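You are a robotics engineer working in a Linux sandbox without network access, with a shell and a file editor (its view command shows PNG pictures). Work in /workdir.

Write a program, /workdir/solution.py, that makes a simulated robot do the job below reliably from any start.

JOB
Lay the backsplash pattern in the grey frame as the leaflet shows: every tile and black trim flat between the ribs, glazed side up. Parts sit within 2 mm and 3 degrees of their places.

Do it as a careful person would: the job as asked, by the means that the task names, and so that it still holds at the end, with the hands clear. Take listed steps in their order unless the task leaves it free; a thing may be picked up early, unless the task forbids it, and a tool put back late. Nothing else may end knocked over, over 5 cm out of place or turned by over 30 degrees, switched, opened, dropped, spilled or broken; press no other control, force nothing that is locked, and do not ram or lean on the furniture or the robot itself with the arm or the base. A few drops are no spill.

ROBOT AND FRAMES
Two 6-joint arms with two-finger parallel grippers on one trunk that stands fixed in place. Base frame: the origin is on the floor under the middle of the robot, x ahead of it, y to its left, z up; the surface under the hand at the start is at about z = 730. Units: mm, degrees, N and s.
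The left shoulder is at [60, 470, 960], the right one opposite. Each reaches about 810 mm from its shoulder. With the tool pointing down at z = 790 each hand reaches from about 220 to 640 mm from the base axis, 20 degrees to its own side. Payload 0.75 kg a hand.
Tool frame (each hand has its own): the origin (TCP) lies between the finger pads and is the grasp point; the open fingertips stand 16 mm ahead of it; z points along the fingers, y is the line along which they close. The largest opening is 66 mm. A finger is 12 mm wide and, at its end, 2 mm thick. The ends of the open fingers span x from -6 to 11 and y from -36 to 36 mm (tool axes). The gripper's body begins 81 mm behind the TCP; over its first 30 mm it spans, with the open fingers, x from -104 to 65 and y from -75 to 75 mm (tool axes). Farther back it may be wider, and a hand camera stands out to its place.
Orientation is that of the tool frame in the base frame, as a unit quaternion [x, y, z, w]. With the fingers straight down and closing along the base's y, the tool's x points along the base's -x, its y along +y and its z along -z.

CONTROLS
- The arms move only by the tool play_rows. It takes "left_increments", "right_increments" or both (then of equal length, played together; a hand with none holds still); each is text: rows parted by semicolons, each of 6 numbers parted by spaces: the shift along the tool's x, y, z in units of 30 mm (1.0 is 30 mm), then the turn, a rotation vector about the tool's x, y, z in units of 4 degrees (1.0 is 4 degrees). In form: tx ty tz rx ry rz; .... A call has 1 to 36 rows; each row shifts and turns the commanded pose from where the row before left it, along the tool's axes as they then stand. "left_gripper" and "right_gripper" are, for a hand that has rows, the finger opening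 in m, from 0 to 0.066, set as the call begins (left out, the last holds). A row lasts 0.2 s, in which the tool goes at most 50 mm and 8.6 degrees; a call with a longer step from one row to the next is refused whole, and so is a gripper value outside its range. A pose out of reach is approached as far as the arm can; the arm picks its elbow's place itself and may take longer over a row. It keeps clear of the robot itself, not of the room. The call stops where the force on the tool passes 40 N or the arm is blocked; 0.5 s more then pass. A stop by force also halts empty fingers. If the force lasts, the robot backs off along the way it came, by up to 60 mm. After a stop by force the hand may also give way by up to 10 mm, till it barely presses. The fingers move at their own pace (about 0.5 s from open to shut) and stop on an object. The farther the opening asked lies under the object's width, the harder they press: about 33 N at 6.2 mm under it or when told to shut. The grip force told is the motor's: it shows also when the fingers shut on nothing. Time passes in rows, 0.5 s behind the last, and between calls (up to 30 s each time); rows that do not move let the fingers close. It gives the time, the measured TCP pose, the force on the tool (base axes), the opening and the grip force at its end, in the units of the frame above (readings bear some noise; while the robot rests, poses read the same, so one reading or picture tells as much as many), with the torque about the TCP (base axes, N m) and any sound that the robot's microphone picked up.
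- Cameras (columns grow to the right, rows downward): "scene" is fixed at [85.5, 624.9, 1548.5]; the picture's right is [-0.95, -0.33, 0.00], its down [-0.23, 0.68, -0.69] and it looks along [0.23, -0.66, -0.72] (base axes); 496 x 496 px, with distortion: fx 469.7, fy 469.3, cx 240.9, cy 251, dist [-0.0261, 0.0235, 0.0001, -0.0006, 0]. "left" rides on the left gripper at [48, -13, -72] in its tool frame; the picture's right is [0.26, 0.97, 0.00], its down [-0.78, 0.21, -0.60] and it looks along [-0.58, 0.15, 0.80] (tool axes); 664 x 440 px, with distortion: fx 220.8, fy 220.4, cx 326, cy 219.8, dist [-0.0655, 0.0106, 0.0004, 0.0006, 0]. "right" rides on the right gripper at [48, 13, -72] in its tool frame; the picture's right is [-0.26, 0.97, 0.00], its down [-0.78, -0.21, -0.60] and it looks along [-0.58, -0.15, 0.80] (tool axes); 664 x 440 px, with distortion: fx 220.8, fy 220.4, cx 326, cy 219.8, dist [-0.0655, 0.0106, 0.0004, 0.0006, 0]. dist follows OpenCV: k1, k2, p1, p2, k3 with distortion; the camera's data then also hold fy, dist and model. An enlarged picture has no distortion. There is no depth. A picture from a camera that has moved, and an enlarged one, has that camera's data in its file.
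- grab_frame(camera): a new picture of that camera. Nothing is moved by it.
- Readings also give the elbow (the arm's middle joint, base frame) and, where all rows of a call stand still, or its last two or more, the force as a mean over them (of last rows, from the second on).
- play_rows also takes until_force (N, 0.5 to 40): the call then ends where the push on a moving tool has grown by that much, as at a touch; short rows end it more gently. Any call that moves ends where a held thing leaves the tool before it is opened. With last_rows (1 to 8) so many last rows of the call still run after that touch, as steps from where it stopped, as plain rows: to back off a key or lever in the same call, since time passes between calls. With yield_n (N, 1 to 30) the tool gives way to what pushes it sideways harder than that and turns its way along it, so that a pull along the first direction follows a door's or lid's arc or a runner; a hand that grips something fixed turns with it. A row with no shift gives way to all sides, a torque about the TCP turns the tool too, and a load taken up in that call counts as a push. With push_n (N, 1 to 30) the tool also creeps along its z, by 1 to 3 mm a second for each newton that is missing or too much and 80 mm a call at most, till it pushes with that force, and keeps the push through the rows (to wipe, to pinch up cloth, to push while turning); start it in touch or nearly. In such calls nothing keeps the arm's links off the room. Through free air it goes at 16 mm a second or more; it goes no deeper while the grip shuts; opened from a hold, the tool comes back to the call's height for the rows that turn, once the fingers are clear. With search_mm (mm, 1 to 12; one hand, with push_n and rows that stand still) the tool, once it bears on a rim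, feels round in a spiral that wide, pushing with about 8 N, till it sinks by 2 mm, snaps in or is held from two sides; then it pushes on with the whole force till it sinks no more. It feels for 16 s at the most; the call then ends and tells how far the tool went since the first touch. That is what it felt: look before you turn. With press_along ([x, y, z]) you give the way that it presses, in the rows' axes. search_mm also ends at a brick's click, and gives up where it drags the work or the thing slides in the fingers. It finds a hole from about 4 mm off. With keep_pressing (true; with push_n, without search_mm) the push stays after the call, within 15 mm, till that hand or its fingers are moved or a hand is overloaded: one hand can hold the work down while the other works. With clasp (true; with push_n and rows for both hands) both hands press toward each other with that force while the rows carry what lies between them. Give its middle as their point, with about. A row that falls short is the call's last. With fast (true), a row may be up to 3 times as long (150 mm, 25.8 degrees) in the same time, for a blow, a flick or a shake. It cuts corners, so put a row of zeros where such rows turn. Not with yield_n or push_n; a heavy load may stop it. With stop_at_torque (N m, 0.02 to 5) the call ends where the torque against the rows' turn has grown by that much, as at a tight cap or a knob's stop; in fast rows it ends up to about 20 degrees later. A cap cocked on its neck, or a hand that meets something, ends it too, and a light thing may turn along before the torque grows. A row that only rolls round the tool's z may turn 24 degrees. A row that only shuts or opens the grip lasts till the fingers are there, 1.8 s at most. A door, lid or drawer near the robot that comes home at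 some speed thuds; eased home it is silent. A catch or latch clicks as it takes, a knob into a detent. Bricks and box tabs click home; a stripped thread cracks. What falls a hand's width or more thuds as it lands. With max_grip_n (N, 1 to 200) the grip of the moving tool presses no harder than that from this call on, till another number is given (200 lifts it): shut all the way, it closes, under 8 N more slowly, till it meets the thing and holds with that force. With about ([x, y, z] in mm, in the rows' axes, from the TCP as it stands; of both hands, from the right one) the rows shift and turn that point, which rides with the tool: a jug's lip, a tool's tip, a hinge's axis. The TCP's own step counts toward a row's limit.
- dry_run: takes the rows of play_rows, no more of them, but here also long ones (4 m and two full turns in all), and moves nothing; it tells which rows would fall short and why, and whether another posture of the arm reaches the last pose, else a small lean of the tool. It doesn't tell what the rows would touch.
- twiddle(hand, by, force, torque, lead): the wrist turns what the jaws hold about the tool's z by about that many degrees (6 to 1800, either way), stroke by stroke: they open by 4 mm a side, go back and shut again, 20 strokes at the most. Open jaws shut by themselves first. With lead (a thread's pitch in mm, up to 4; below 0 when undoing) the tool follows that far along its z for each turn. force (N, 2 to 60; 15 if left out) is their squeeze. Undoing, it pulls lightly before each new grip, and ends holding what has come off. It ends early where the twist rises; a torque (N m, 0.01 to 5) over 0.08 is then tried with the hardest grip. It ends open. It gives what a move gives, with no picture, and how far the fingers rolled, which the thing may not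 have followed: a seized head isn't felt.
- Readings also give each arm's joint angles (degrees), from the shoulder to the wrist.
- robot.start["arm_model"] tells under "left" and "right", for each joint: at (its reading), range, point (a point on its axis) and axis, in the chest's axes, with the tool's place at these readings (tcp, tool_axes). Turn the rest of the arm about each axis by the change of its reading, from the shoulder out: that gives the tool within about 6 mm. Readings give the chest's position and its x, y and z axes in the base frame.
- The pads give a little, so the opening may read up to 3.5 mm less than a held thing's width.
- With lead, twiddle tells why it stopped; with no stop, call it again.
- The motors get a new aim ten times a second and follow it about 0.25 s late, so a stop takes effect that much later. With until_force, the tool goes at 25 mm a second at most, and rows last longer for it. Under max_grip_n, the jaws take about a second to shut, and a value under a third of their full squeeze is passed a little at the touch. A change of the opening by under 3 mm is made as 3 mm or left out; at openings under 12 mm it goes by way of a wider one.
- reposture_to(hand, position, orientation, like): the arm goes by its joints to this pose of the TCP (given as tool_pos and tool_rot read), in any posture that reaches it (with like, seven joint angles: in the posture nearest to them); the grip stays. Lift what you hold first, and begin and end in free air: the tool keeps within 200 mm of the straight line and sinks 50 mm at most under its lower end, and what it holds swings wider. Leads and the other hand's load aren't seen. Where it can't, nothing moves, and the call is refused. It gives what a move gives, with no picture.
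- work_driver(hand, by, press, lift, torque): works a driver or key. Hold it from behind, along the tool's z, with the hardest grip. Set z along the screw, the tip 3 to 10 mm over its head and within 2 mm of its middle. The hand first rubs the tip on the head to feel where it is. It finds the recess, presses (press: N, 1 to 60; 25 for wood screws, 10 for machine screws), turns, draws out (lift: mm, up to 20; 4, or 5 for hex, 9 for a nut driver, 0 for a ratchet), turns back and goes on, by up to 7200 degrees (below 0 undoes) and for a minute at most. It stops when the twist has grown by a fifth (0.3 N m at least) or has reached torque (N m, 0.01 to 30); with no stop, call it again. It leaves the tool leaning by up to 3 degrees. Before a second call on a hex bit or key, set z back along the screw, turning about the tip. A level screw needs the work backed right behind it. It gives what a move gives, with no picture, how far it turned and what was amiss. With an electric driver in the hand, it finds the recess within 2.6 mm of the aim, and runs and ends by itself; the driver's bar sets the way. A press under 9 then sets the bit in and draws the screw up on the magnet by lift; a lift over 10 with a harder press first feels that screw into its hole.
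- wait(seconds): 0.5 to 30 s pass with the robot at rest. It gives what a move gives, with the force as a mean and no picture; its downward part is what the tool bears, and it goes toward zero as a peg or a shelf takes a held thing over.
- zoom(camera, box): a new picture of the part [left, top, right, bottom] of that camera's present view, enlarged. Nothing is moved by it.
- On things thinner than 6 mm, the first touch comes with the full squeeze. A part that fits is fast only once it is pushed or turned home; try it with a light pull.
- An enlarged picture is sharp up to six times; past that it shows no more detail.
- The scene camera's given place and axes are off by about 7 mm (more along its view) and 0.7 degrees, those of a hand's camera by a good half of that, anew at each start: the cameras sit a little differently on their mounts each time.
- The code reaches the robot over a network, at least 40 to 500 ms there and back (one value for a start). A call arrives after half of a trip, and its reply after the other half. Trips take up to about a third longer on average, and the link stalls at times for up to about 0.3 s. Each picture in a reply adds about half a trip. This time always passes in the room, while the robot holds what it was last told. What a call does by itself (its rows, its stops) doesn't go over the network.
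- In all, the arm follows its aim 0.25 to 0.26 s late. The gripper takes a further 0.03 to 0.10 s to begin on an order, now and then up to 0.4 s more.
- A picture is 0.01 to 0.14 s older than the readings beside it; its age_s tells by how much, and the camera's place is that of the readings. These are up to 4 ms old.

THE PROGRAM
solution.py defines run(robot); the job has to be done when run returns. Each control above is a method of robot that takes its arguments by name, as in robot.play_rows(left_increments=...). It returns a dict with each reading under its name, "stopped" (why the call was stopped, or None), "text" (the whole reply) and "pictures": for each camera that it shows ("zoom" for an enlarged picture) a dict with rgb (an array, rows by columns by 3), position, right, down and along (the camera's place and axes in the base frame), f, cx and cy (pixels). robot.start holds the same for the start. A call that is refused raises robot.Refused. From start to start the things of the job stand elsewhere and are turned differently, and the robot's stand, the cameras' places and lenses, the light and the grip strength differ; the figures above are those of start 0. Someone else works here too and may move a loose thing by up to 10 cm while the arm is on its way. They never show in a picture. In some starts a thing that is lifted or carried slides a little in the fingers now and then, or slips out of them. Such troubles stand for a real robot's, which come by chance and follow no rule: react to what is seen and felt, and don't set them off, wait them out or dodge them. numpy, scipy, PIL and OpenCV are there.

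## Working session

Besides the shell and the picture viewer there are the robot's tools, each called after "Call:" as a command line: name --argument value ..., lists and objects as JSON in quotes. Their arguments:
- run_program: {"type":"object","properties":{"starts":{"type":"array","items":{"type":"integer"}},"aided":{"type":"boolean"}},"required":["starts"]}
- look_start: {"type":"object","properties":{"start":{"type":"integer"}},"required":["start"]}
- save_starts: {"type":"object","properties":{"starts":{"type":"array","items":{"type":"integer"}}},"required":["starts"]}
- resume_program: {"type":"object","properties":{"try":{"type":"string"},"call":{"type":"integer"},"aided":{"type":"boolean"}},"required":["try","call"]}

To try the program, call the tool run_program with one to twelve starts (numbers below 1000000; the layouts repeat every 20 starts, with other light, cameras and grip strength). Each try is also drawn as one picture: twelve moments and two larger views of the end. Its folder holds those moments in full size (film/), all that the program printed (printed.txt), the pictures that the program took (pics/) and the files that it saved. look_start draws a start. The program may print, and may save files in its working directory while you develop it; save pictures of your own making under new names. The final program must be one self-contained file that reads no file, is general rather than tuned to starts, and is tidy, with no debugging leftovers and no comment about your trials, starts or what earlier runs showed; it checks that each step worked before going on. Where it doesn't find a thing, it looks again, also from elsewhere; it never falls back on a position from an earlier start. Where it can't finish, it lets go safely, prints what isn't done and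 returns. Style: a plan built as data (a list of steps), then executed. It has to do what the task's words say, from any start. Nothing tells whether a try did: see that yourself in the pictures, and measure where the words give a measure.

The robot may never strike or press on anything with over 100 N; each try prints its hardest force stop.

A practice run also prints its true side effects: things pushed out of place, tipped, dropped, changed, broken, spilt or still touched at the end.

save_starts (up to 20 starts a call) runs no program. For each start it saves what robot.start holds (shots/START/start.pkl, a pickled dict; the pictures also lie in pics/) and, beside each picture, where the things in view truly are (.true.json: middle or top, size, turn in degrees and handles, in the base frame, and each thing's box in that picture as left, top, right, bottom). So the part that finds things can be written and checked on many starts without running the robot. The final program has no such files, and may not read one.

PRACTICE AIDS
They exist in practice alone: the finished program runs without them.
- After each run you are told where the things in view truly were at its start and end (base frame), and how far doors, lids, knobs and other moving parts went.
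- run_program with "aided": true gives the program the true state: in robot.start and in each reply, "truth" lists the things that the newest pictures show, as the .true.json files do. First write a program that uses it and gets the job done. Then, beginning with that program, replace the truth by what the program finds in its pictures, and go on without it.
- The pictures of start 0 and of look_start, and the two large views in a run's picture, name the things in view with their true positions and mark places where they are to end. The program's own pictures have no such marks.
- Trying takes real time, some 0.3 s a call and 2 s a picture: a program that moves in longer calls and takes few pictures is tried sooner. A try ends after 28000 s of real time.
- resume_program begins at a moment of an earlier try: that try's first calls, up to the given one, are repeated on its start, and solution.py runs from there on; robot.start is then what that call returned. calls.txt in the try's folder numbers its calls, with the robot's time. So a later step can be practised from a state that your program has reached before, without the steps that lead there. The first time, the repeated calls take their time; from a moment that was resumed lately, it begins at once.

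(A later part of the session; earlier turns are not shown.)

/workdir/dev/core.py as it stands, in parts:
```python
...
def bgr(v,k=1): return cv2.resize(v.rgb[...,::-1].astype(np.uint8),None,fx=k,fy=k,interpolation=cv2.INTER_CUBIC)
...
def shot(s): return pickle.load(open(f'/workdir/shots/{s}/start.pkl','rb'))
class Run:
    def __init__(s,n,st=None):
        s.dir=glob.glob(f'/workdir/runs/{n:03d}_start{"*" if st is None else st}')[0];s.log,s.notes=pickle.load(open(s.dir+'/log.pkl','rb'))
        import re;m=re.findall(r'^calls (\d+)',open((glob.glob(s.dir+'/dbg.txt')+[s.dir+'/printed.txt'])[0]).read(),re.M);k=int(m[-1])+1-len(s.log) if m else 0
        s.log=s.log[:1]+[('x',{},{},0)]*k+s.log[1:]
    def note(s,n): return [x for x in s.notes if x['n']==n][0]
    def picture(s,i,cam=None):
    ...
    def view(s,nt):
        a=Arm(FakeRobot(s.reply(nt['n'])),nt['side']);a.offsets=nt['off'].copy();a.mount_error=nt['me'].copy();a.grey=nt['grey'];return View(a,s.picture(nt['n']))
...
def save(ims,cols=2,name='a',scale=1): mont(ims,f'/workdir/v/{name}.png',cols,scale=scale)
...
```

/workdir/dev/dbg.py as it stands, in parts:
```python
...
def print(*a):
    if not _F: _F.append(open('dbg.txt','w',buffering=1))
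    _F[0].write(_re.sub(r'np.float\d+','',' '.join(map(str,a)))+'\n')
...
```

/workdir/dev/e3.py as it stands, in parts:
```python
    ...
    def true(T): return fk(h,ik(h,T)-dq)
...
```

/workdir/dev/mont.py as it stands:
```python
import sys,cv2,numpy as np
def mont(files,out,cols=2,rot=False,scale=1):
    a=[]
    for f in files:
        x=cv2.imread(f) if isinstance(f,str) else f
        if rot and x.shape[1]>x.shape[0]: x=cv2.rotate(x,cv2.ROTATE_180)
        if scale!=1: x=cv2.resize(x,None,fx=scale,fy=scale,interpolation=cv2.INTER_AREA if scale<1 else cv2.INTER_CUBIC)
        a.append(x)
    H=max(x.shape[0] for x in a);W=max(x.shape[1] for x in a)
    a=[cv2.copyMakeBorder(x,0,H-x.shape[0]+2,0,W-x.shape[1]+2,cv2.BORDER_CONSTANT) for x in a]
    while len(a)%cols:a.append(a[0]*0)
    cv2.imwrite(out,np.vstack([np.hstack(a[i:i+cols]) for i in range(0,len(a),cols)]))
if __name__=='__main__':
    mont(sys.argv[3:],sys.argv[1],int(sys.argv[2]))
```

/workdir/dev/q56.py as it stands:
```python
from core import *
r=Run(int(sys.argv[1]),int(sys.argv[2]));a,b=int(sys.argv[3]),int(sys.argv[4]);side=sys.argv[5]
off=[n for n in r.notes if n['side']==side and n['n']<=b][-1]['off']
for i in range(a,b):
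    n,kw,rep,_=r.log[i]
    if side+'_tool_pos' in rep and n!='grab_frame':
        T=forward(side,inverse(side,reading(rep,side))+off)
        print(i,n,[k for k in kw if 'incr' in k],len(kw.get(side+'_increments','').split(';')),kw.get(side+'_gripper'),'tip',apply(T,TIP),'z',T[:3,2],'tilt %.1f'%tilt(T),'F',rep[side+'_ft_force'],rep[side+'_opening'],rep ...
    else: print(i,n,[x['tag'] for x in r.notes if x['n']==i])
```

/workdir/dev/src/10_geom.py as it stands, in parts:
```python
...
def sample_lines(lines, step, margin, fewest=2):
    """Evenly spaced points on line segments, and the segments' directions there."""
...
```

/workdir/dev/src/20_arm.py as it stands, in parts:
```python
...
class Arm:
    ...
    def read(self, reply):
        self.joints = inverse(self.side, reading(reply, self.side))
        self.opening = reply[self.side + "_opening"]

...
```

```bash
cd /workdir/dev; grep -A28 "STEP near trim lay" ../runs/023_start0/dbg.txt | cut -c1-200; grep -A12 "STEP blue square tile at row 1, column 6" ../runs/023_start17/dbg.txt | cut -c1-200;  grep -A14 "STEP white square tile at row 1, column 5" ../runs/023_start7/dbg.txt | cut -c1-200; cat q54.py; cat > q57.py <<'E'
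from core import *
ims=[]
for a in sys.argv[1:]:
    n,s,c=map(int,a.split(':'));r=Run(n,s);nt=[x for x in r.notes if x['n']>=c][0];print(a,nt['n'],nt['tag']);v=r.view(nt);ims.append(bgr(v)[20:-60,20:-20])
save(ims,2)
E
python3 - <<'E'
import sys;sys.path.insert(0,'/workdir/dev')
from core import *
for s,c in ((0,897),(17,430),(7,282),(2,535)):
    r=Run(23,s);print(s,[(x['n'],x['tag']) for x in r.notes if c<x['n']<c+40])
E
```

```text
   STEP near trim lay right 0/0/0/6.5 call 897 (array([ 1, -1]), 12, 90, (18.0))
   frame right 409 415 moved [ 0.09 -0.03 -0.14 -0.09  0.1  -0.01]
   part 164 164 moved [-1.61 -0.5   0.11 -0.    0.07 -0.36] 8.0
   frame right 243 251 moved [ 0.09  0.24  0.05 -0.08  0.1  -0.04]
   part 163 163 moved [ 0.14  0.14  0.35 -0.    0.07 -0.06] 7.0
   grasp miss [ 2.02  0.03 -0.02 -0.12  0.23 -0.08]
   held 51 51 moved [-0.    0.13 -0.02  0.01  0.   -0.06] 13.4
near trim: the right arm stopped on its way: INJECTED drop
   frame right 1441 1441 moved [ 0.1  -0.32  0.27 -0.04  0.17 -0.06]
   locate long trim [((0.87), 87, 148, 0)] [-0.05 -1.96  6.16 -0.   -0.67 -1.06]
   locate long trim [((1.0), 77, 227, 0)] [-0.02 -0.3   3.6   0.   -0.24  1.86]
   locate long trim [((1.6), 236, 238, 1), ((1.0), 238, 238, -1)] [-1.74  1.87 -0.25 -0.   -0.01  0.22]
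   frame right 986 989 moved [-0.29 -0.33 -0.5  -0.09  0.16 -0.06]
   locate long trim [((2.89), 234, 238, 1), ((1.05), 131, 238, -1)] [ 0.7  -0.01 -0.18  0.    0.05 -0.05]
   frame right 327 393 moved [-0.08  1.08  0.49  0.06  0.12  0.06]
   locate long trim [((0.1), 16, 238, 1), ((0.92), 220, 238, -1)] [ 0.04 -3.03 -1.98 -0.01 -0.01  0.02]
      found black long trim -1 [299.04 -63.41 753.58  -0.03   0.02  89.96]
   survey missing {} 20
Could not lay the near trim there is no such part within reach
   frame left 229 229 moved [ 0.69  0.06 -0.16 -0.03 -0.04  0.11]
   locate square [((3.0), 82, 82, 0)] [ 0.29  0.23  0.57 -0.24  0.81 -0.09]
   SEAT blue square tile at row 1, column 1 [0.35 0.29 0.99] [-0.29  0.23  0.58 -0.24  0.81  0.14] [0.46 0.45 0.75 1.83 1.26 0.53] TRUE [-1.  1.  0.] yaw 1 tilt 0 frame [428.0, -30.0] -90.0
   frame left 366 366 moved [ 0.2  -0.05 -0.14  0.03 -0.01  0.07]
   locate square [((2.98), 63, 63, 0)] [-0.36  0.08  0.31 -0.2  -0.2  -0.18]
   SEAT white square tile at row 1, column 2 [0.94 0.27 0.47] [ 0.88  0.21  0.31 -0.2  -0.2  -0.15] [0.54 0.45 0.82 2.02 2.34 0.57] TRUE [0. 1. 0.] yaw 0 tilt 0 frame [428.0, -30.0] -90.0
   frame right 496 497 moved [ 1.28 -0.54 -0.02 -0.07 -0.01 -0.05]
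   locate square [((3.0), 44, 44, 0)] [-0.29 -0.02  0.43  0.17 -0.36  0.06]
   SEAT blue square tile at row 1, column 3 [1.11 0.1  0.59] [-1.08  0.07  0.38  0.17 -0.36  0.08] [1.18 0.49 1.38 1.48 2.7  0.77] TRUE [  0. -47.   0.] yaw 0 tilt 0 frame [428.0, -30.0] -90.0
   frame right 407 407 moved [-0.08  0.28 -0.45 -0.07  0.04 -0.  ]
   STEP blue square tile at row 1, column 6 lay right 27/0/0/5.0 call 430 (array([-1, -1]), 13, 0, (3.5))
   part 84 84 moved [ 0.99 -1.49  0.2   0.13 -0.71  0.  ] 266.0
   part 84 84 moved [ 0.1  -0.08  0.02  0.1  -0.05  0.08] 229.0
   grasp miss [-0.48 -0.47 -0.52 -0.11  0.06  0.05]
   held 59 59 moved [0.05 0.12 0.54 0.09 0.09 0.25] 44.0
blue square tile at row 1, column 6: the right arm stopped on its way: INJECTED drop
   frame left 837 894 moved [-0.98 -0.77 -0.2   0.19  0.01 -0.02]
   locate square [((3.0), 64, 64, 0)] [ -1.53  -2.25  -4.47   5.98  35.48 -17.68]
   frame right 68 80 moved [-0.72  0.13  0.14 -0.    0.04 -0.02]
   locate square [((3.0), 68, 68, 0)] [-1.4   0.6   2.83  0.66  2.45 -1.33]
   frame right 78 82 moved [ 0.24 -0.27  0.29  0.04 -0.02 -0.09]
   locate square [((3.0), 66, 66, 0)] [ 0.7  -0.71 -1.25 -1.18  0.3   0.07]
      found blue square 0 [ 634.65 -200.56  764.46  -30.4    29.78   84.61]
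   STEP white square tile at row 1, column 5 put_down right 22/0/-12/8.0 call 282 
   part 82 84 moved [ 3.06 -3.15  0.17  0.02 -0.47  0.1 ] 162.0
   part 76 84 moved [ 2.07 -0.1  -0.79  0.04  1.75 -0.1 ] 79.0
   grasp miss [ 1.18  0.89  0.21 -0.03 -0.02  0.05]
   held 36 65 moved [-0.22 -0.14  0.04 -0.03 -3.33 -0.34] 43.9
white square tile at row 1, column 5: the right arm stopped on its way: INJECTED drop
   frame left 723 832 moved [-0.4  -0.06  0.59  0.19 -0.04  0.07]
   locate square [((2.8), 56, 66, 0)] [ 0.37 -0.32 -3.75 45.96 17.76  4.22]
   frame right 60 65 moved [-0.6  -0.79  0.59  0.1  -0.02  0.02]
   locate square [((1.8), 26, 59, 0)] [ 0.36  0.03  0.39 13.75 27.34  2.69]
   frame right 170 202 moved [ 0.98 -0.42  0.44 -0.18 -0.01 -0.04]
   locate square [((1.15), 12, 71, 0)] [-1.65  8.25 17.73  6.86 42.41  0.  ]
   locate square [((2.31), 49, 84, 0)] [ 1.04 -1.15  5.07 26.9  -3.41 -6.45]
   locate square [((2.75), 83, 84, 0)] [  1.92   0.91  -7.26 -53.68  -2.42 -12.74]
   frame right 59 71 moved [-0.53 -0.56  0.24  0.05  0.    0.01]
from core import *
import core
r=Run(int(sys.argv[1]),int(sys.argv[2]))
for n in eval(sys.argv[3]):
    nt=r.note(n);v=r.view(nt);cell=Cell(FakeRobot(shot(0)));cell.parts=parts_of(nt);F=nt['frame'];cell.calibration.frame_state=np.r_[F[:3,3],heading(F)];cell.first_frame=F
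    print(n,dict(cell.missing))
    old=core.is_new
    def isn(view,part,fit,frame,known):
        x=old(view,part,fit,frame,known);print('   is_new',x,part.kind,part.fallen,twist(part.pose),round(fit.support,2),[(o.kind,twist(o.pose)[:3]) for o in known if o.colour==part.colour and o.spans(apply(part.pose,part.grid()),3).mean()>.2]);return x
    core.is_new=isn
    cell.inspect=lambda *a,**k:print('   inspect')
    cell.discover(v,True);core.is_new=old
0 [(899, 'pick'), (901, 'pick'), (909, 'lifted'), (917, 'at'), (919, 'at'), (921, 'at'), (923, 'at'), (925, 'at'), (928, 'at'), (930, 'at'), (933, 'at'), (935, 'at')]
17 [(432, 'pick'), (434, 'pick'), (444, 'lifted'), (453, 'at'), (456, 'at'), (458, 'at'), (460, 'at'), (463, 'pick'), (465, 'pick'), (469, 'lifted')]
7 [(285, 'pick'), (287, 'pick'), (295, 'lifted'), (304, 'at'), (307, 'at'), (309, 'at'), (311, 'at'), (313, 'at'), (315, 'at'), (317, 'at'), (319, 'at'), (321, 'pick')]
2 [(537, 'pick'), (539, 'pick'), (543, 'lifted'), (551, 'at'), (553, 'at'), (555, 'at'), (557, 'at'), (559, 'at'), (561, 'at'), (563, 'at'), (566, 'at'), (568, 'at'), (571, 'at'), (573, 'at')]
```

```bash
cd /workdir/dev; python3 q57.py 23:0:921 23:0:923 23:17:458 23:7:309 23:2:553 23:2:555
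```

```text
23:0:921 921 at
23:0:923 923 at
23:17:458 458 at
23:7:309 309 at
23:2:553 553 atTraceback (most recent call last):
  File "/workdir/dev/q57.py", line 4, in <module>
    n,s,c=map(int,a.split(':'));r=Run(n,s);nt=[x for x in r.notes if x['n']>=c][0];print(a,nt['n'],nt['tag']);v=r.view(nt);ims.append(bgr(v)[20:-60,20:-20])
                                                                                                                ~~~~~~^^^^
  File "/workdir/dev/core.py", line 32, in view
    a=Arm(FakeRobot(s.reply(nt['n'])),nt['side']);a.offsets=nt['off'].copy();a.mount_error=nt['me'].copy();a.grey=nt['grey'];return View(a,s.picture(nt['n']))
                                                                                                                                           ~~~~~~~~~^^^^^^^^^
  File "/workdir/dev/core.py", line 23, in picture
    k=cam or list(s.log[i][2]['pictures'])[0];p=dict(s.log[i][2]['pictures'][k]);p['rgb']=cv2.imread(s.file(i,k))[...,::-1].copy();return p
             ~~~~~~~~~~~~~~~~~~~~~~~~~~~~~^^^
IndexError: list index out of range
```

View /workdir/v/a.png

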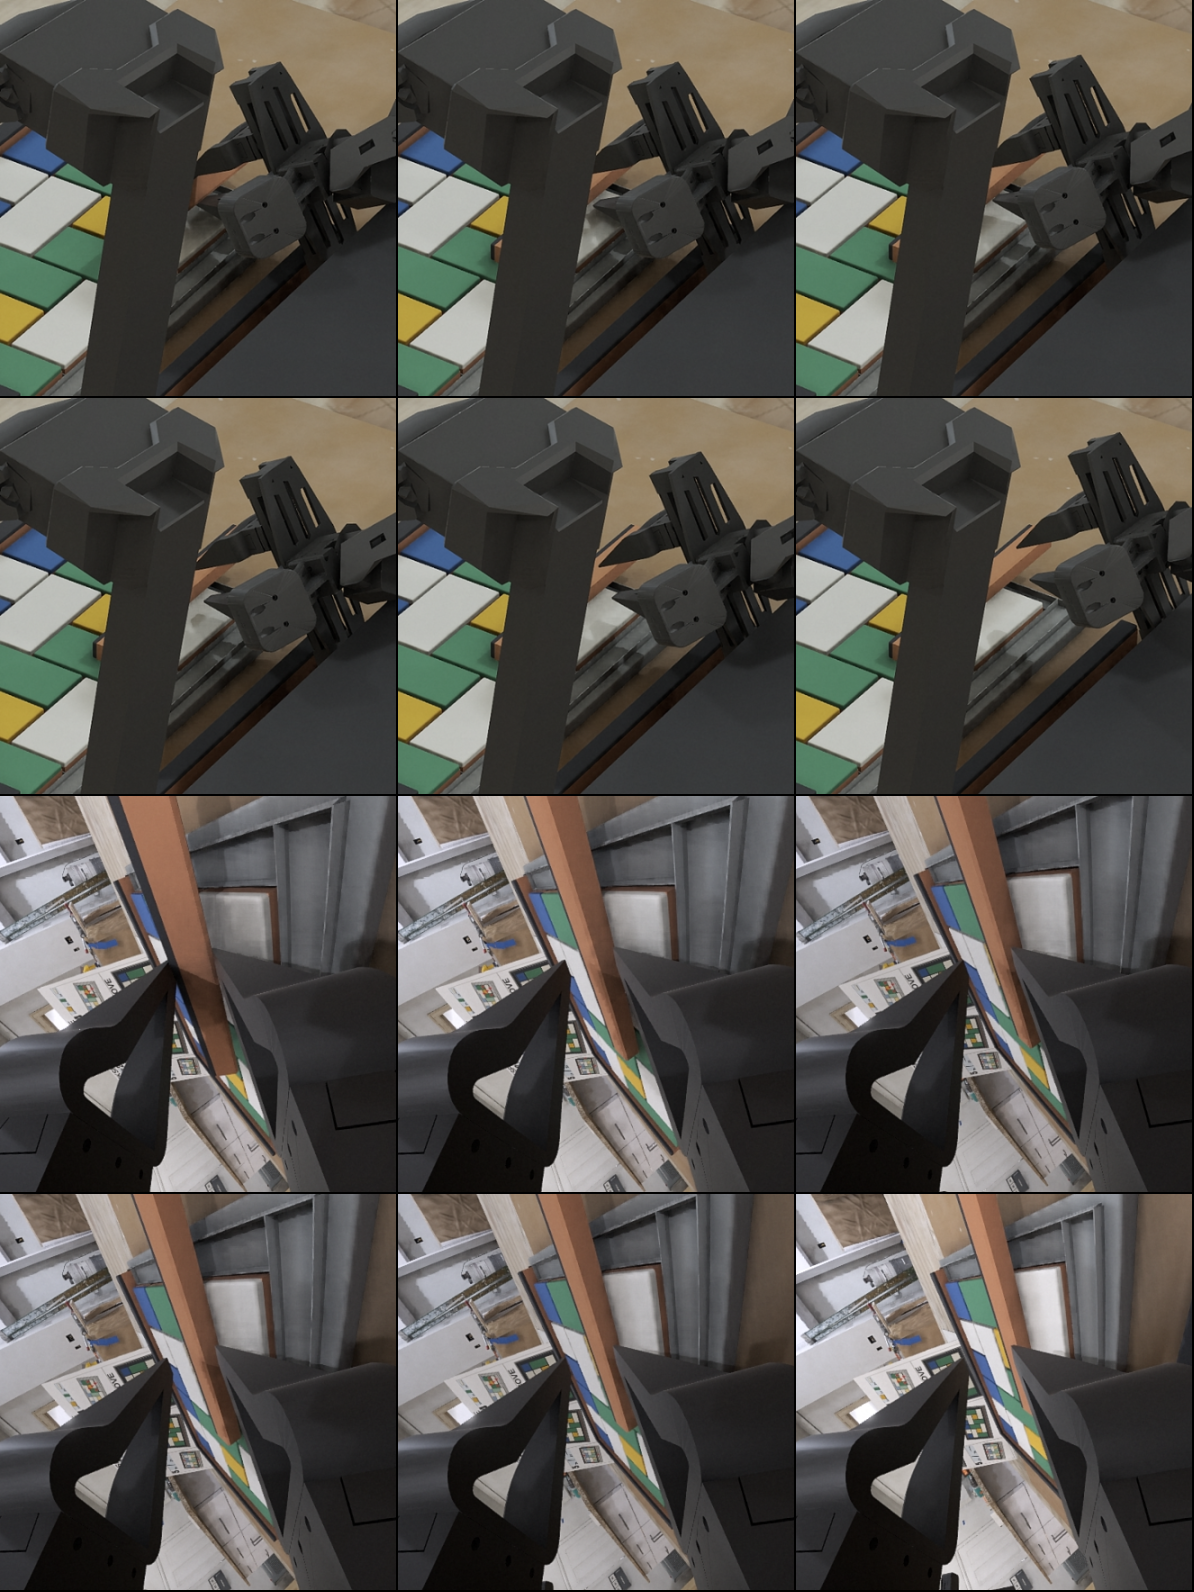

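```bash
cd /workdir/dev; ls ../runs/023_start2/pics/*.png | wc -l; ls ../runs/023_start2/pics/*.png | sort -t/ -k5 -n | sed -n '1,6p;$p'; python3 - <<'E'
import sys;sys.path.insert(0,'/workdir/dev')
from core import *
for s in (2,0,7,17):
    r=Run(23,s);print(s,sum(1 for l in r.log[1:] if l[2].get('pictures')),len(glob.glob(r.dir+'/pics/*.png')),sorted(int(os.path.basename(f).split('_')[0]) for f in glob.glob(r.dir+'/pics/*.png'))[-5:])
E
df -h /workdir | tail -1
```

```text
600
../runs/023_start2/pics/000_left.png
../runs/023_start2/pics/000_right.png
../runs/023_start2/pics/000_scene.png
../runs/023_start2/pics/005_left.png
../runs/023_start2/pics/008_left.png
../runs/023_start2/pics/010_left.png
../runs/023_start2/pics/1817_left.png
2 597 600 [1805, 1807, 1809, 1815, 1817]
0 304 307 [1025, 1028, 1030, 1033, 1035]
7 627 630 [1968, 1971, 1974, 1977, 1979]
17 390 393 [1485, 1490, 1492, 1494, 1496]
/dev/vda        252G  5.3G   76G   7% /
```

```bash
cd /workdir/dev; python3 - <<'E'
s=open('core.py').read()
s=s.replace("        s.log=s.log[:1]+[('x',{},{},0)]*k+s.log[1:]\n","""        grabs=[i for i,l in enumerate(s.log) if l[0]=='grab_frame']
        if len(grabs)==len(s.notes):
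            for i,nt in list(zip(grabs,s.notes))[::-1]: nt['i']=i
            out=[];last=0
            for nt in s.notes:
                seg=s.log[last:nt['i']+1];last=nt['i']+1;pad=nt['n']+1-len(out)-len(seg);out+=(seg[:1]+[('x',{},{},0)]*pad+seg[1:]) if len(seg)>1 else [('x',{},{},0)]*pad+seg
            s.log=out+s.log[last:]
        else: s.log=s.log[:1]+[('x',{},{},0)]*k+s.log[1:]
""")
open('core.py','w').write(s)
E
python3 q57.py 23:0:921 23:0:923 23:17:458 23:7:309 23:2:553 23:2:555
```

```text
23:0:921 921 at
23:0:923 923 at
23:17:458 458 at
23:7:309 309 at
23:2:553 553 at
23:2:555 555 at
```

View /workdir/v/a.png

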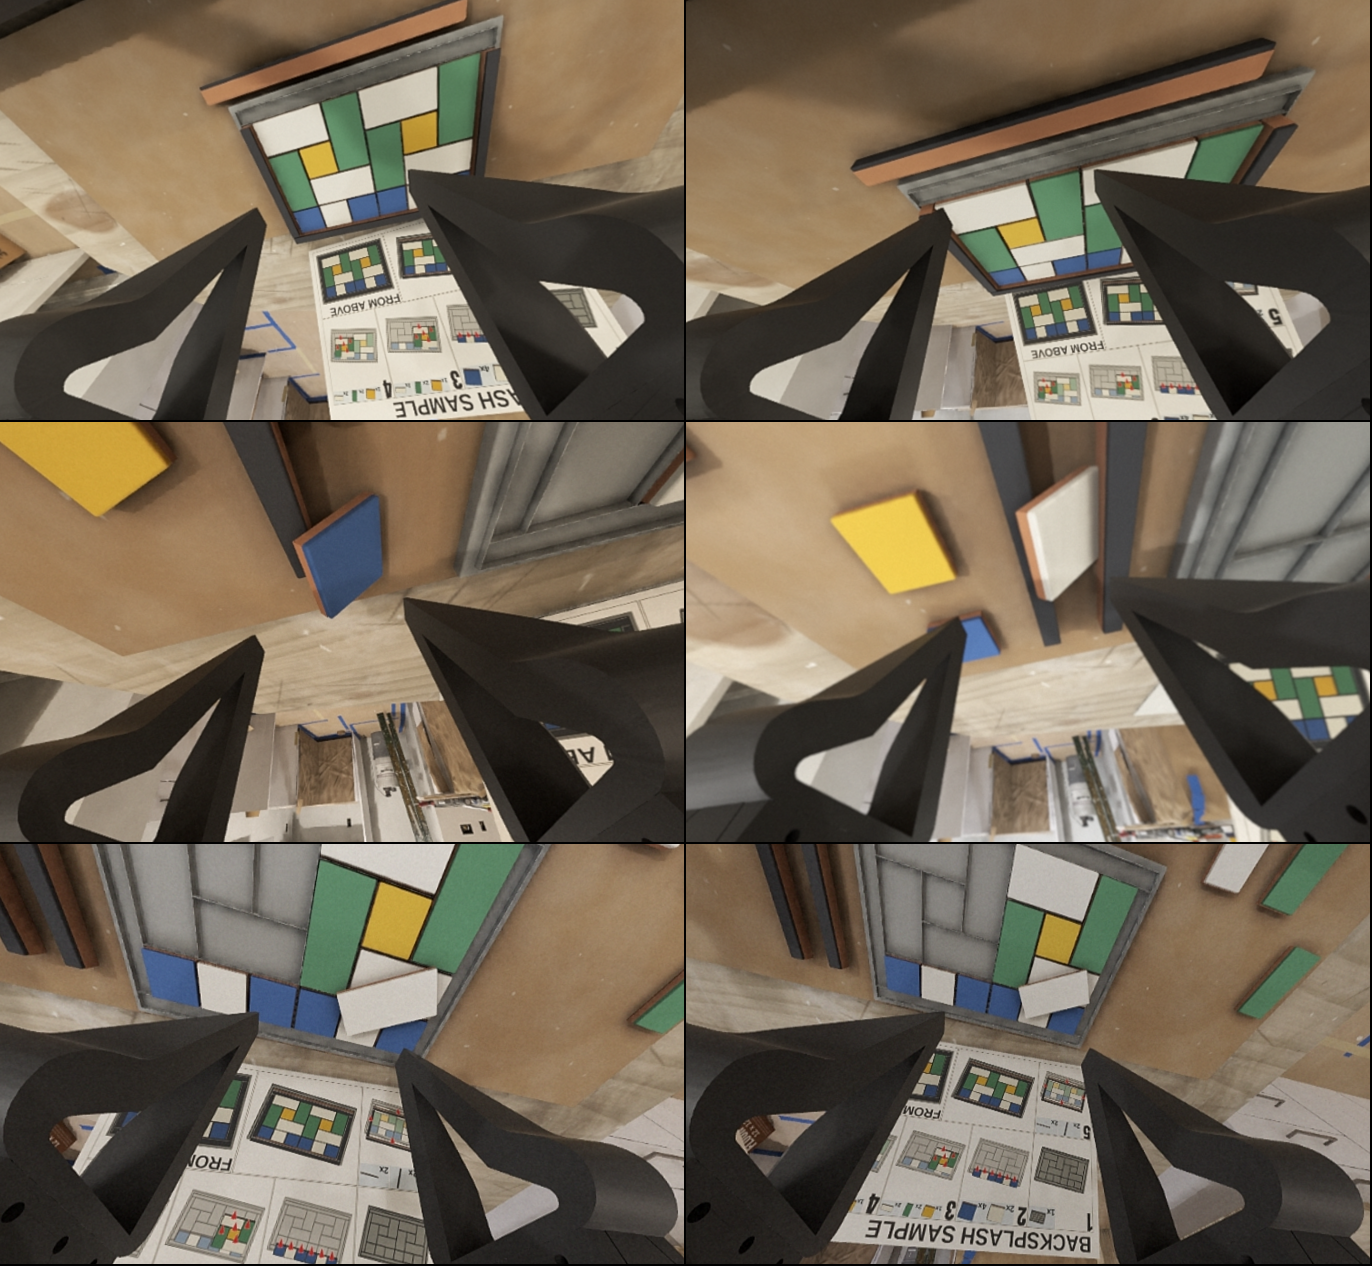

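```bash
cd /workdir/dev; for s in 12 13; do grep -B9 -A1 "Could not check" ../runs/023_start$s/dbg.txt | cut -c1-250; echo; done; grep -A22 "STEP white square tile at row 1, column 5" ../runs/023_start7/dbg.txt | tail -8 | cut -c1-200; echo; grep -A14 "call 1306" ../runs/023_start7/dbg.txt | cut -c1-200;  grep -B8 "call 1306" ../runs/023_start7/dbg.txt | cut -c1-200; for s in 13 3 17 5; do grep -m1 -B4 "did not come down" ../runs/023_start$s/dbg.txt | cut -c1-200; done
```

```text
   locate long trim [((3.0), 201, 201, 0)] [-0.   -0.23 -0.02  0.    0.28 -0.13]
   frame right 358 358 moved [ 0.41  0.24 -0.13 -0.1   0.08  0.03]
   locate long trim [((2.89), 200, 200, 0)] [-0.    0.44  0.51 -0.   -0.36  0.32]
   SEAT far trim [0.07 1.39 0.66] [ 0.05  0.92  0.44 -0.   -0.08  0.17] [3.05 0.98 0.57 0.17 0.2  0.3 ] 
   frame left 967 990 moved [-1.    0.1  -0.16  0.11  0.13 -0.09]
   locate short trim [((2.97), 118, 122, 0)] [ 4.03 -0.42 -1.61 -0.   -0.17  0.18]
   frame left 905 984 moved [-0.36  0.47  0.12  0.12 -0.05 -0.05]
   locate short trim [((2.99), 99, 100, 0)] [ 1.44  1.13  2.25 -0.    0.1  -0.05]
   SEAT left trim [5.35 0.71 0.77] [ 5.3  -0.01  0.65 -0.   -0.07  0.43] [0.94 0.72 0.45 0.17 0.23 0.26] 
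Could not check the pattern there is no such part within reach
calls 805 real s 1301 robot s 1081.7

   SEAT blue square tile at row 1, column 4 [1.21 0.37 0.17] [-1.03 -0.19  0.07 -0.05  0.19  0.46] [1.33 0.44 0.61 1.06 1.6  0.66] TRUE [ 0. 48.  0.] yaw 0 tilt 0 frame [554.0, 41.0] -90.0
   frame right 315 316 moved [-0.04  0.59  0.36 -0.12 -0.04  0.05]
   locate square [((2.76), 63, 63, 0)] [ 1.11 -0.34 -0.23 -0.05 -0.08 -0.22]
   SEAT white square tile at row 1, column 5 [2.36 0.3  0.29] [ 2.34 -0.28 -0.24 -0.05 -0.08 -0.06] [0.77 0.43 0.64 1.02 1.73 0.68] TRUE [1. 0. 0.] yaw 0 tilt 0 frame [554.0, 41.0] -90.0
   frame right 278 281 moved [ 0.38  0.22 -0.31 -0.11 -0.02  0.03]
   locate square [((2.65), 62, 62, 0)] [ 1.01 -0.33 -0.6   1.09 -0.01 -0.25]
   frame right 234 235 moved [ 0.34 -0.13 -0.56 -0.14  0.04 -0.03]
   locate square [((2.83), 60, 61, 0)] [ 0.36 -0.27  0.61 -0.89  0.62  0.08]
   SEAT white square tile at row 1, column 5 [2.56 0.61 0.33] [ 2.56 -0.61 -0.02  0.2   0.61 -0.  ] [0.66 0.43 0.41 0.71 1.12 0.45] TRUE [1. 0. 0.] yaw 0 tilt 0 frame [554.0, 41.0] -90.0
Could not check the pattern there is no such part within reach
calls 1001 real s 1829 robot s 1695.8

   locate square [((2.76), 73, 84, 0)] [-0.42 -2.99  3.45  3.61  2.38  1.84]
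   frame right 175 215 moved [ 0.23 -0.23 -0.55 -0.2   0.06  0.04]
   locate square [((1.46), 25, 84, 0)] [ 0.32  0.58 -0.04  0.45 -0.78  0.24]
      found white square 0 [ 565.71 -148.9   764.35  -49.51   -4.49   -1.8 ]
   survey missing {} 20
Could not lay the white square tile at row 1, column 5 there is no such part within reach
   STEP blue square tile at row 1, column 6 lay right 35/0/0/5.0 call 319 (array([-1, -1]), 21, 0, (3.5))
   part 84 84 moved [ 3.21 -2.78  0.01  0.16 -0.7  -0.31] 246.0

   STEP left trim stand_up left 0/0/-25/6.0 call 1306 
   frame left 431 432 moved [ 0.13  0.17 -0.13  0.12 -0.02 -0.04]
   part 7 146 moved [ 0.05 -0.86  0.06 -0.   -0.    0.18] 26.0
left trim: the part is no longer where it was seen
   frame left 1101 1191 moved [ 0.04 -0.4   0.33 -0.02 -0.   -0.01]
   locate short trim [((0.07), 5, 152, 1), ((0.32), 49, 152, -1)] [ 4.38 -1.69 -1.03  0.   -0.4   0.1 ]
   locate short trim [((0.42), 7, 43, 0)] [ 3.24 -0.27  4.17 -0.   -1.09 -4.11]
   locate short trim [((1.0), 42, 140, 1), ((0.91), 137, 152, -1)] [ 0.34  2.58 -1.07 -0.    0.54  2.35]
   locate short trim [((1.49), 33, 134, 0)] [ 1.26 -0.71 -4.79  0.   14.33 -0.65]
   locate short trim [((0.54), 82, 152, 1), ((0.15), 9, 151, -1)] [-0.46  0.65 -0.2   0.   -0.1  -0.55]
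   locate short trim [((0.42), 43, 131, 0)] [-0.01  9.12 -5.34  0.   -0.39 -1.57]
   locate short trim [((1.55), 44, 142, 0)] [-10.53  -7.89 -10.35  -0.     3.2  -13.58]
   locate short trim [((1.81), 118, 136, 0)] [-0.    3.51 -2.64  0.    0.65 -3.08]
   locate short trim [((0.0), 0, 0, 0)] [ 0.  0.  0. -0.  0. -0.]
   locate short trim [((0.31), 3, 71, 0)] [-0.01  2.42  1.97  0.    0.85 -2.37]
   locate short trim [((1.52), 44, 69, 0)] [ 0.04  5.57 11.1  -0.    3.39 -2.46]
   locate short trim [((0.31), 44, 144, 1), ((0.92), 140, 152, -1)] [ 0.38 -2.75  1.24  0.   -0.19  0.4 ]
   frame left 764 887 moved [ 0.28  0.08 -0.25 -0.07  0.05  0.13]
   locate short trim [((0.46), 70, 152, 1), ((0.89), 130, 152, -1)] [-0.17 -0.17  0.06  0.   -0.34  0.1 ]
   frame left 619 789 moved [-1.06  0.15  0.11  0.   -0.06 -0.09]
   locate short trim [((0.43), 66, 152, 1), ((0.47), 71, 152, -1)] [ 0.9   0.22  1.2  -0.01  0.62 -0.28]
      found black short trim -1 [456.36  57.48 773.13   0.41  -0.41  89.97]
   survey missing {} 20
   STEP left trim stand_up left 0/0/-25/6.0 call 1306 
   part 84 84 moved [-0.02  1.21  0.25 -0.44 -1.13 -0.67] 238.0
   frame left 323 356 moved [ 0.23 -0.08  0.12 -0.08  0.07 -0.05]
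   part 84 84 moved [-0.04  0.12 -0.26 -0.01  0.02 -0.16] 213.0
   grasp miss [ 2.9   0.42  1.27  0.19  0.4  -0.11]
blue square tile at row 1, column 1: the fingers did not come down beside the part
   part 84 84 moved [ 0.37  1.52 -0.59 -0.26 -0.38 -0.23] 261.0
   frame left 271 272 moved [-0.04  0.25 -0.3  -0.02 -0.03 -0.01]
   part 84 84 moved [-0.45 -0.29  0.09  0.15 -0.66 -0.05] 321.0
   grasp miss [ 0.93 -1.32  2.66  0.14  0.37  0.08]
blue square tile at row 1, column 1: the fingers did not come down beside the part
   part 83 84 moved [-0.58  2.27  0.42  0.25  1.9  -0.56] 213.0
   frame left 462 472 moved [ 0.37 -0.07 -0.02  0.05  0.03 -0.01]
   part 82 84 moved [ 0.37  0.11 -0.02  0.02 -0.34 -0.07] 258.0
   grasp miss [ 2.76  1.15  2.68  0.08  0.65 -0.14]
white square tile at row 1, column 2: the fingers did not come down beside the part
   part 84 84 moved [ 0.26  0.79 -0.11 -0.88 -0.36 -0.46] 219.0
   frame left 318 351 moved [ 1.27 -1.02  2.41 -0.26 -0.22  0.01]
   part 84 84 moved [ 1.2   0.48  1.3   0.23 -0.83 -0.11] 258.0
   grasp miss [-1.8   0.83 -2.87  0.06 -0.49 -0.27]
blue square tile at row 1, column 3: the fingers did not come down beside the part
```

```bash
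cd /workdir/dev; for a in "3 51 74 left" "5 154 176 left" "13 49 70 left"; do echo "== $a"; python3 q56.py 23 $a | cut -c1-170 | sed 's/play_rows \[.left_increments.\]//'; done;  grep -h "STEP" ../runs/023_start{3,5,13}/dbg.txt | grep -E "call (51|79|154|182|49|77) "
```

```text
== 3 51 74 left
51 play_rows ['right_increments'] 1 None tip [339.55 438.23 915.47] z [ 0. -0. -1.] tilt 0.2 F [-0.5, -0.4, 0.4] 66.0 None
52 play_rows ['right_increments'] 1 None tip [339.62 438.23 915.39] z [ 0. -0. -1.] tilt 0.1 F [-0.9, 0.0, 0.3] 66.0 None
53  17 0.059 tip [355.15 -15.17 795.09] z [-0. -0. -1.] tilt 0.1 F [-1.9, 3.0, 1.4] 58.9 None
54 grab_frame ['pick']
55  1 None tip [357.36 -14.71 774.23] z [-0.01  0.   -1.  ] tilt 0.4 F [-6.6, 12.5, 1.9] 58.9 None
56 grab_frame ['pick']
57  2 None tip [357.84 -15.63 763.1 ] z [-0.01 -0.   -1.  ] tilt 0.6 F [-1.5, 0.5, 2.3] 58.9 None
58  2 None tip [357.31 -15.06 763.3 ] z [-0.01 -0.01 -1.  ] tilt 0.7 F [8.9, -12.6, -5.0] 58.9 None
59  1 None tip [357.33 -15.28 760.36] z [-0.01 -0.01 -1.  ] tilt 0.9 F [8.9, -14.1, -3.3] 58.9 None
60  3 None tip [359.15 -17.32 772.62] z [-0.   -0.02 -1.  ] tilt 0.9 F [3.9, -5.0, -4.1] 58.9 None
61  2 None tip [358.07 -15.89 762.13] z [-0.   -0.01 -1.  ] tilt 0.8 F [-0.5, -1.1, 2.9] 58.9 None
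62  2 None tip [357.38 -15.63 772.23] z [-0.01 -0.02 -1.  ] tilt 1.0 F [0.5, -0.6, -4.4] 58.9 None
63  2 None tip [358.02 -16.65 764.12] z [-0.   -0.02 -1.  ] tilt 1.0 F [-5.5, 10.2, 1.5] 58.9 None
64  2 None tip [358.55 -16.92 773.82] z [-0.   -0.02 -1.  ] tilt 0.9 F [0.7, -0.2, -4.7] 58.9 None
65  2 None tip [357.54 -15.72 763.82] z [-0.   -0.02 -1.  ] tilt 0.9 F [0.1, -0.5, 3.6] 58.9 None
66  2 None tip [358.83 -17.19 773.69] z [ 0.   -0.02 -1.  ] tilt 1.2 F [0.6, -1.4, -5.5] 58.9 None
67  2 None tip [357.81 -15.45 763.05] z [-0.   -0.01 -1.  ] tilt 0.7 F [-4.6, 7.9, 2.1] 58.9 None
68  1 None tip [357.84 -16.48 765.75] z [-0.01 -0.01 -1.  ] tilt 0.9 F [0.7, -0.5, -5.1] 58.9 None
69  1 0.053 tip [358.73 -17.85 769.12] z [-0.   -0.02 -1.  ] tilt 1.0 F [-0.5, 1.0, -3.9] 53.0 None
70  3 None tip [359.74 -19.02 804.89] z [-0.   -0.02 -1.  ] tilt 1.2 F [0.1, -0.7, -3.7] 53.0 None
71  17 0.066 tip [369.07  54.6  962.66] z [ 0.   -0.01 -1.  ] tilt 0.4 F [0.8, -2.0, -3.4] 66.0 None
72 grab_frame ['at']
73  13 None tip [340.52 440.56 921.62] z [ 0.03 -0.   -1.  ] tilt 1.5 F [7.3, -0.7, 0.5] 66.0 None
== 5 154 176 left
154 play_rows ['right_increments'] 1 None tip [336.13 439.09 919.49] z [ 0.01 -0.   -1.  ] tilt 0.7 F [3.6, -0.5, -2.3] 52.9 None
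155 play_rows ['right_increments'] 1 None tip [336.03 439.18 919.58] z [ 0.01 -0.   -1.  ] tilt 0.8 F [2.3, -0.1, -1.6] 52.9 None
156  15 0.059 tip [407.35 -12.44 793.62] z [ 0.06 -0.11 -0.99] tilt 7.1 F [-4.5, 4.4, 1.2] 58.9 None
157 grab_frame ['pick']
158  1 None tip [408.04 -13.92 772.42] z [ 0.05 -0.12 -0.99] tilt 7.4 F [1.4, -2.4, 1.9] 58.9 None
159 grab_frame ['pick']
160  2 None tip [409.7  -15.21 762.9 ] z [ 0.06 -0.14 -0.99] tilt 8.8 F [3.0, -3.5, 1.3] 58.9 None
161  3 None tip [412.43 -16.95 773.63] z [ 0.07 -0.14 -0.99] tilt 9.2 F [1.2, -3.0, -5.2] 58.9 None
162  2 None tip [412.87 -15.59 765.24] z [ 0.07 -0.14 -0.99] tilt 8.8 F [-1.3, 1.4, 3.1] 58.9 None
163  2 None tip [409.89 -13.7  771.67] z [ 0.06 -0.13 -0.99] tilt 8.4 F [2.6, -5.4, -4.0] 58.9 None
164  2 None tip [414.19 -15.94 765.3 ] z [ 0.08 -0.14 -0.99] tilt 9.3 F [-7.3, 11.8, 3.0] 58.9 None
165  2 None tip [413.14 -17.99 776.46] z [ 0.08 -0.15 -0.99] tilt 9.7 F [0.9, -0.5, -5.1] 58.9 None
166  2 None tip [413.4  -20.62 771.17] z [ 0.08 -0.16 -0.98] tilt 10.2 F [-1.2, 2.6, 1.9] 58.9 None
167  1 None tip [413.71 -18.57 777.05] z [ 0.08 -0.15 -0.99] tilt 9.8 F [8.4, -10.0, -4.2] 58.9 None
168  2 None tip [410.52 -16.27 764.46] z [ 0.07 -0.14 -0.99] tilt 8.9 F [-2.3, 0.0, 2.5] 58.9 None
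169  2 None tip [411.71 -14.49 772.12] z [ 0.07 -0.14 -0.99] tilt 8.8 F [0.2, -1.8, -5.1] 58.9 None
170  1 None tip [413.52 -17.71 769.7 ] z [ 0.08 -0.15 -0.99] tilt 9.7 F [-1.7, 1.6, 1.9] 58.9 None
171  1 None tip [412.61 -17.06 771.61] z [ 0.07 -0.15 -0.99] tilt 9.4 F [-0.9, 1.0, -4.9] 58.9 None
172  1 0.053 tip [412.78 -17.46 772.03] z [ 0.07 -0.15 -0.99] tilt 9.3 F [3.7, -6.9, -4.7] 52.9 None
173  3 None tip [412.02 -14.98 803.76] z [ 0.07 -0.14 -0.99] tilt 8.8 F [-0.1, -0.1, -4.1] 52.9 None
174  13 0.066 tip [404.22  59.15 954.86] z [ 0.09  0.01 -1.  ] tilt 5.1 F [1.1, -1.0, -4.3] 65.9 None
175 grab_frame ['at']
== 13 49 70 left
49 play_rows ['right_increments'] 1 None tip [336.58 439.4  915.35] z [ 0.02 -0.   -1.  ] tilt 1.2 F [1.0, -0.3, -0.3] 66.1 None
50 play_rows ['right_increments'] 1 None tip [336.58 439.4  915.45] z [ 0.02 -0.   -1.  ] tilt 1.2 F [0.7, 0.4, 0.3] 66.1 None
51  16 0.059 tip [506.74 -16.08 793.73] z [ 0.31 -0.31 -0.9 ] tilt 26.2 F [-1.0, 2.4, 2.1] 58.9 None
52 grab_frame ['pick']
53  1 None tip [508.01 -16.97 778.  ] z [ 0.33 -0.34 -0.88] tilt 27.9 F [1.0, -0.7, 3.3] 58.9 None
54 grab_frame ['pick']
55  2 None tip [508.89 -15.4  764.8 ] z [ 0.32 -0.34 -0.89] tilt 27.7 F [-7.7, 6.8, 3.0] 58.9 None
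56  2 None tip [507.48 -13.43 764.62] z [ 0.31 -0.33 -0.89] tilt 26.9 F [1.5, -2.5, -5.6] 58.9 None
57  1 None tip [512.28 -16.05 767.5 ] z [ 0.33 -0.34 -0.88] tilt 28.6 F [11.4, -11.2, -4.0] 58.9 None
58  2 None tip [510.11 -13.6  769.9 ] z [ 0.32 -0.33 -0.89] tilt 27.6 F [2.4, -3.6, -4.6] 58.9 None
59  1 None tip [511.02 -17.03 770.45] z [ 0.33 -0.35 -0.88] tilt 28.8 F [3.1, -3.0, 1.8] 58.9 None
60  1 None tip [508.37 -13.8  769.4 ] z [ 0.32 -0.34 -0.89] tilt 27.5 F [4.3, -3.7, -5.5] 58.9 None
61  1 None tip [510.42 -16.19 768.93] z [ 0.33 -0.34 -0.88] tilt 28.4 F [-2.4, 2.1, 1.6] 58.9 None
62  2 None tip [510.58 -15.26 771.98] z [ 0.32 -0.34 -0.88] tilt 28.0 F [1.0, -2.1, -6.0] 58.9 None
63  1 None tip [509.13 -14.86 765.32] z [ 0.32 -0.34 -0.89] tilt 27.6 F [-6.9, 7.4, 2.7] 58.9 None
64  2 None tip [511.   -16.5  773.27] z [ 0.32 -0.34 -0.88] tilt 28.2 F [2.5, -2.7, -5.2] 58.9 None
65  2 None tip [508.27 -15.21 764.42] z [ 0.32 -0.34 -0.89] tilt 27.7 F [1.6, -1.6, 3.4] 58.9 None
66  1 None tip [507.68 -12.65 763.27] z [ 0.31 -0.33 -0.89] tilt 27.0 F [0.6, -1.0, -5.1] 58.9 None
67  1 0.053 tip [507.14 -14.02 764.93] z [ 0.31 -0.33 -0.89] tilt 27.2 F [4.5, -5.2, -5.0] 52.8 None
68  3 None tip [508.55 -14.47 801.12] z [ 0.31 -0.34 -0.89] tilt 27.3 F [3.0, -2.3, -5.2] 52.8 None
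69  11 0.066 tip [470.57  55.17 951.31] z [ 0.26 -0.01 -0.97] tilt 15.1 F [-0.2, 0.9, -3.6] 66.1 None
   STEP blue square tile at row 1, column 1 lay left 0/0/0/5.0 call 51 (array([1, 1]), 10, 0, (3.5))
   STEP blue square tile at row 1, column 1 lay left 8/0/0/5.0 call 79 (array([1, 1]), 10, 0, (3.5))
   STEP blue square tile at row 1, column 1 lay left 8/0/0/5.0 call 49 (array([1, 1]), 10, 0, (3.5))
   STEP blue square tile at row 1, column 3 lay left 8/0/0/5.0 call 154 (array([-1, -1]), 10, -90, (3.5))
   STEP blue square tile at row 1, column 3 lay left 16/0/0/5.0 call 182 (array([-1, -1]), 10, -90, (3.5))
   STEP blue square tile at row 1, column 1 lay left 27/0/0/5.0 call 49 (array([1, 1]), 10, 0, (3.5))
   STEP blue square tile at row 1, column 1 lay left 31/0/0/5.0 call 77 (array([1, 1]), 10, 0, (3.5))
```

```bash
cd /workdir/dev; python3 q54.py 23 2 "[553,555,557,559]" | cut -c1-220; cat > q58.py <<'E'
from core import *
ims=[]
for s in (0,7,10,19):
    st=shot(s);p=st['pictures']['scene'];t=json.load(open(glob.glob(f'/workdir/shots/{s}/pics/*scene.true.json')[0]))
    t=t['things'] if isinstance(t,dict) and 'things' in t else t
    f=[x for x in (t if isinstance(t,list) else list(t.values())[0]) if 'frame' in x['name']][0];c=np.array(f.get('centre',f.get('middle')))
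    P=sample_lines([((a[0]+c[0],a[1]+c[1],742),(b[0]+c[0],b[1]+c[1],742)) for a,b in zip([(-260,-520),(135,-520),(135,520),(-260,520)],[(135,-520),(135,520),(-260,520),(-260,-520)])],20,0)[0]
    X=(P-p['position'])@np.array([p['right'],p['down'],p['along']]).T;u=X[:,:2]/X[:,2:]*p['f']+(p['cx'],p['cy'])
    im=cv2.resize(p['rgb'][...,::-1],None,fx=1.5,fy=1.5)
    for q in u: cv2.circle(im,tuple((q*1.5).astype(int)),2,(0,0,255),-1)
    ims.append(im[120:700])
save(ims,2)
E
python3 q58.py
```

```text
553 {('white', 'long'): 1}
555 {('white', 'long'): 1}
557 {('white', 'long'): 1}
559 {('white', 'long'): 1}
```

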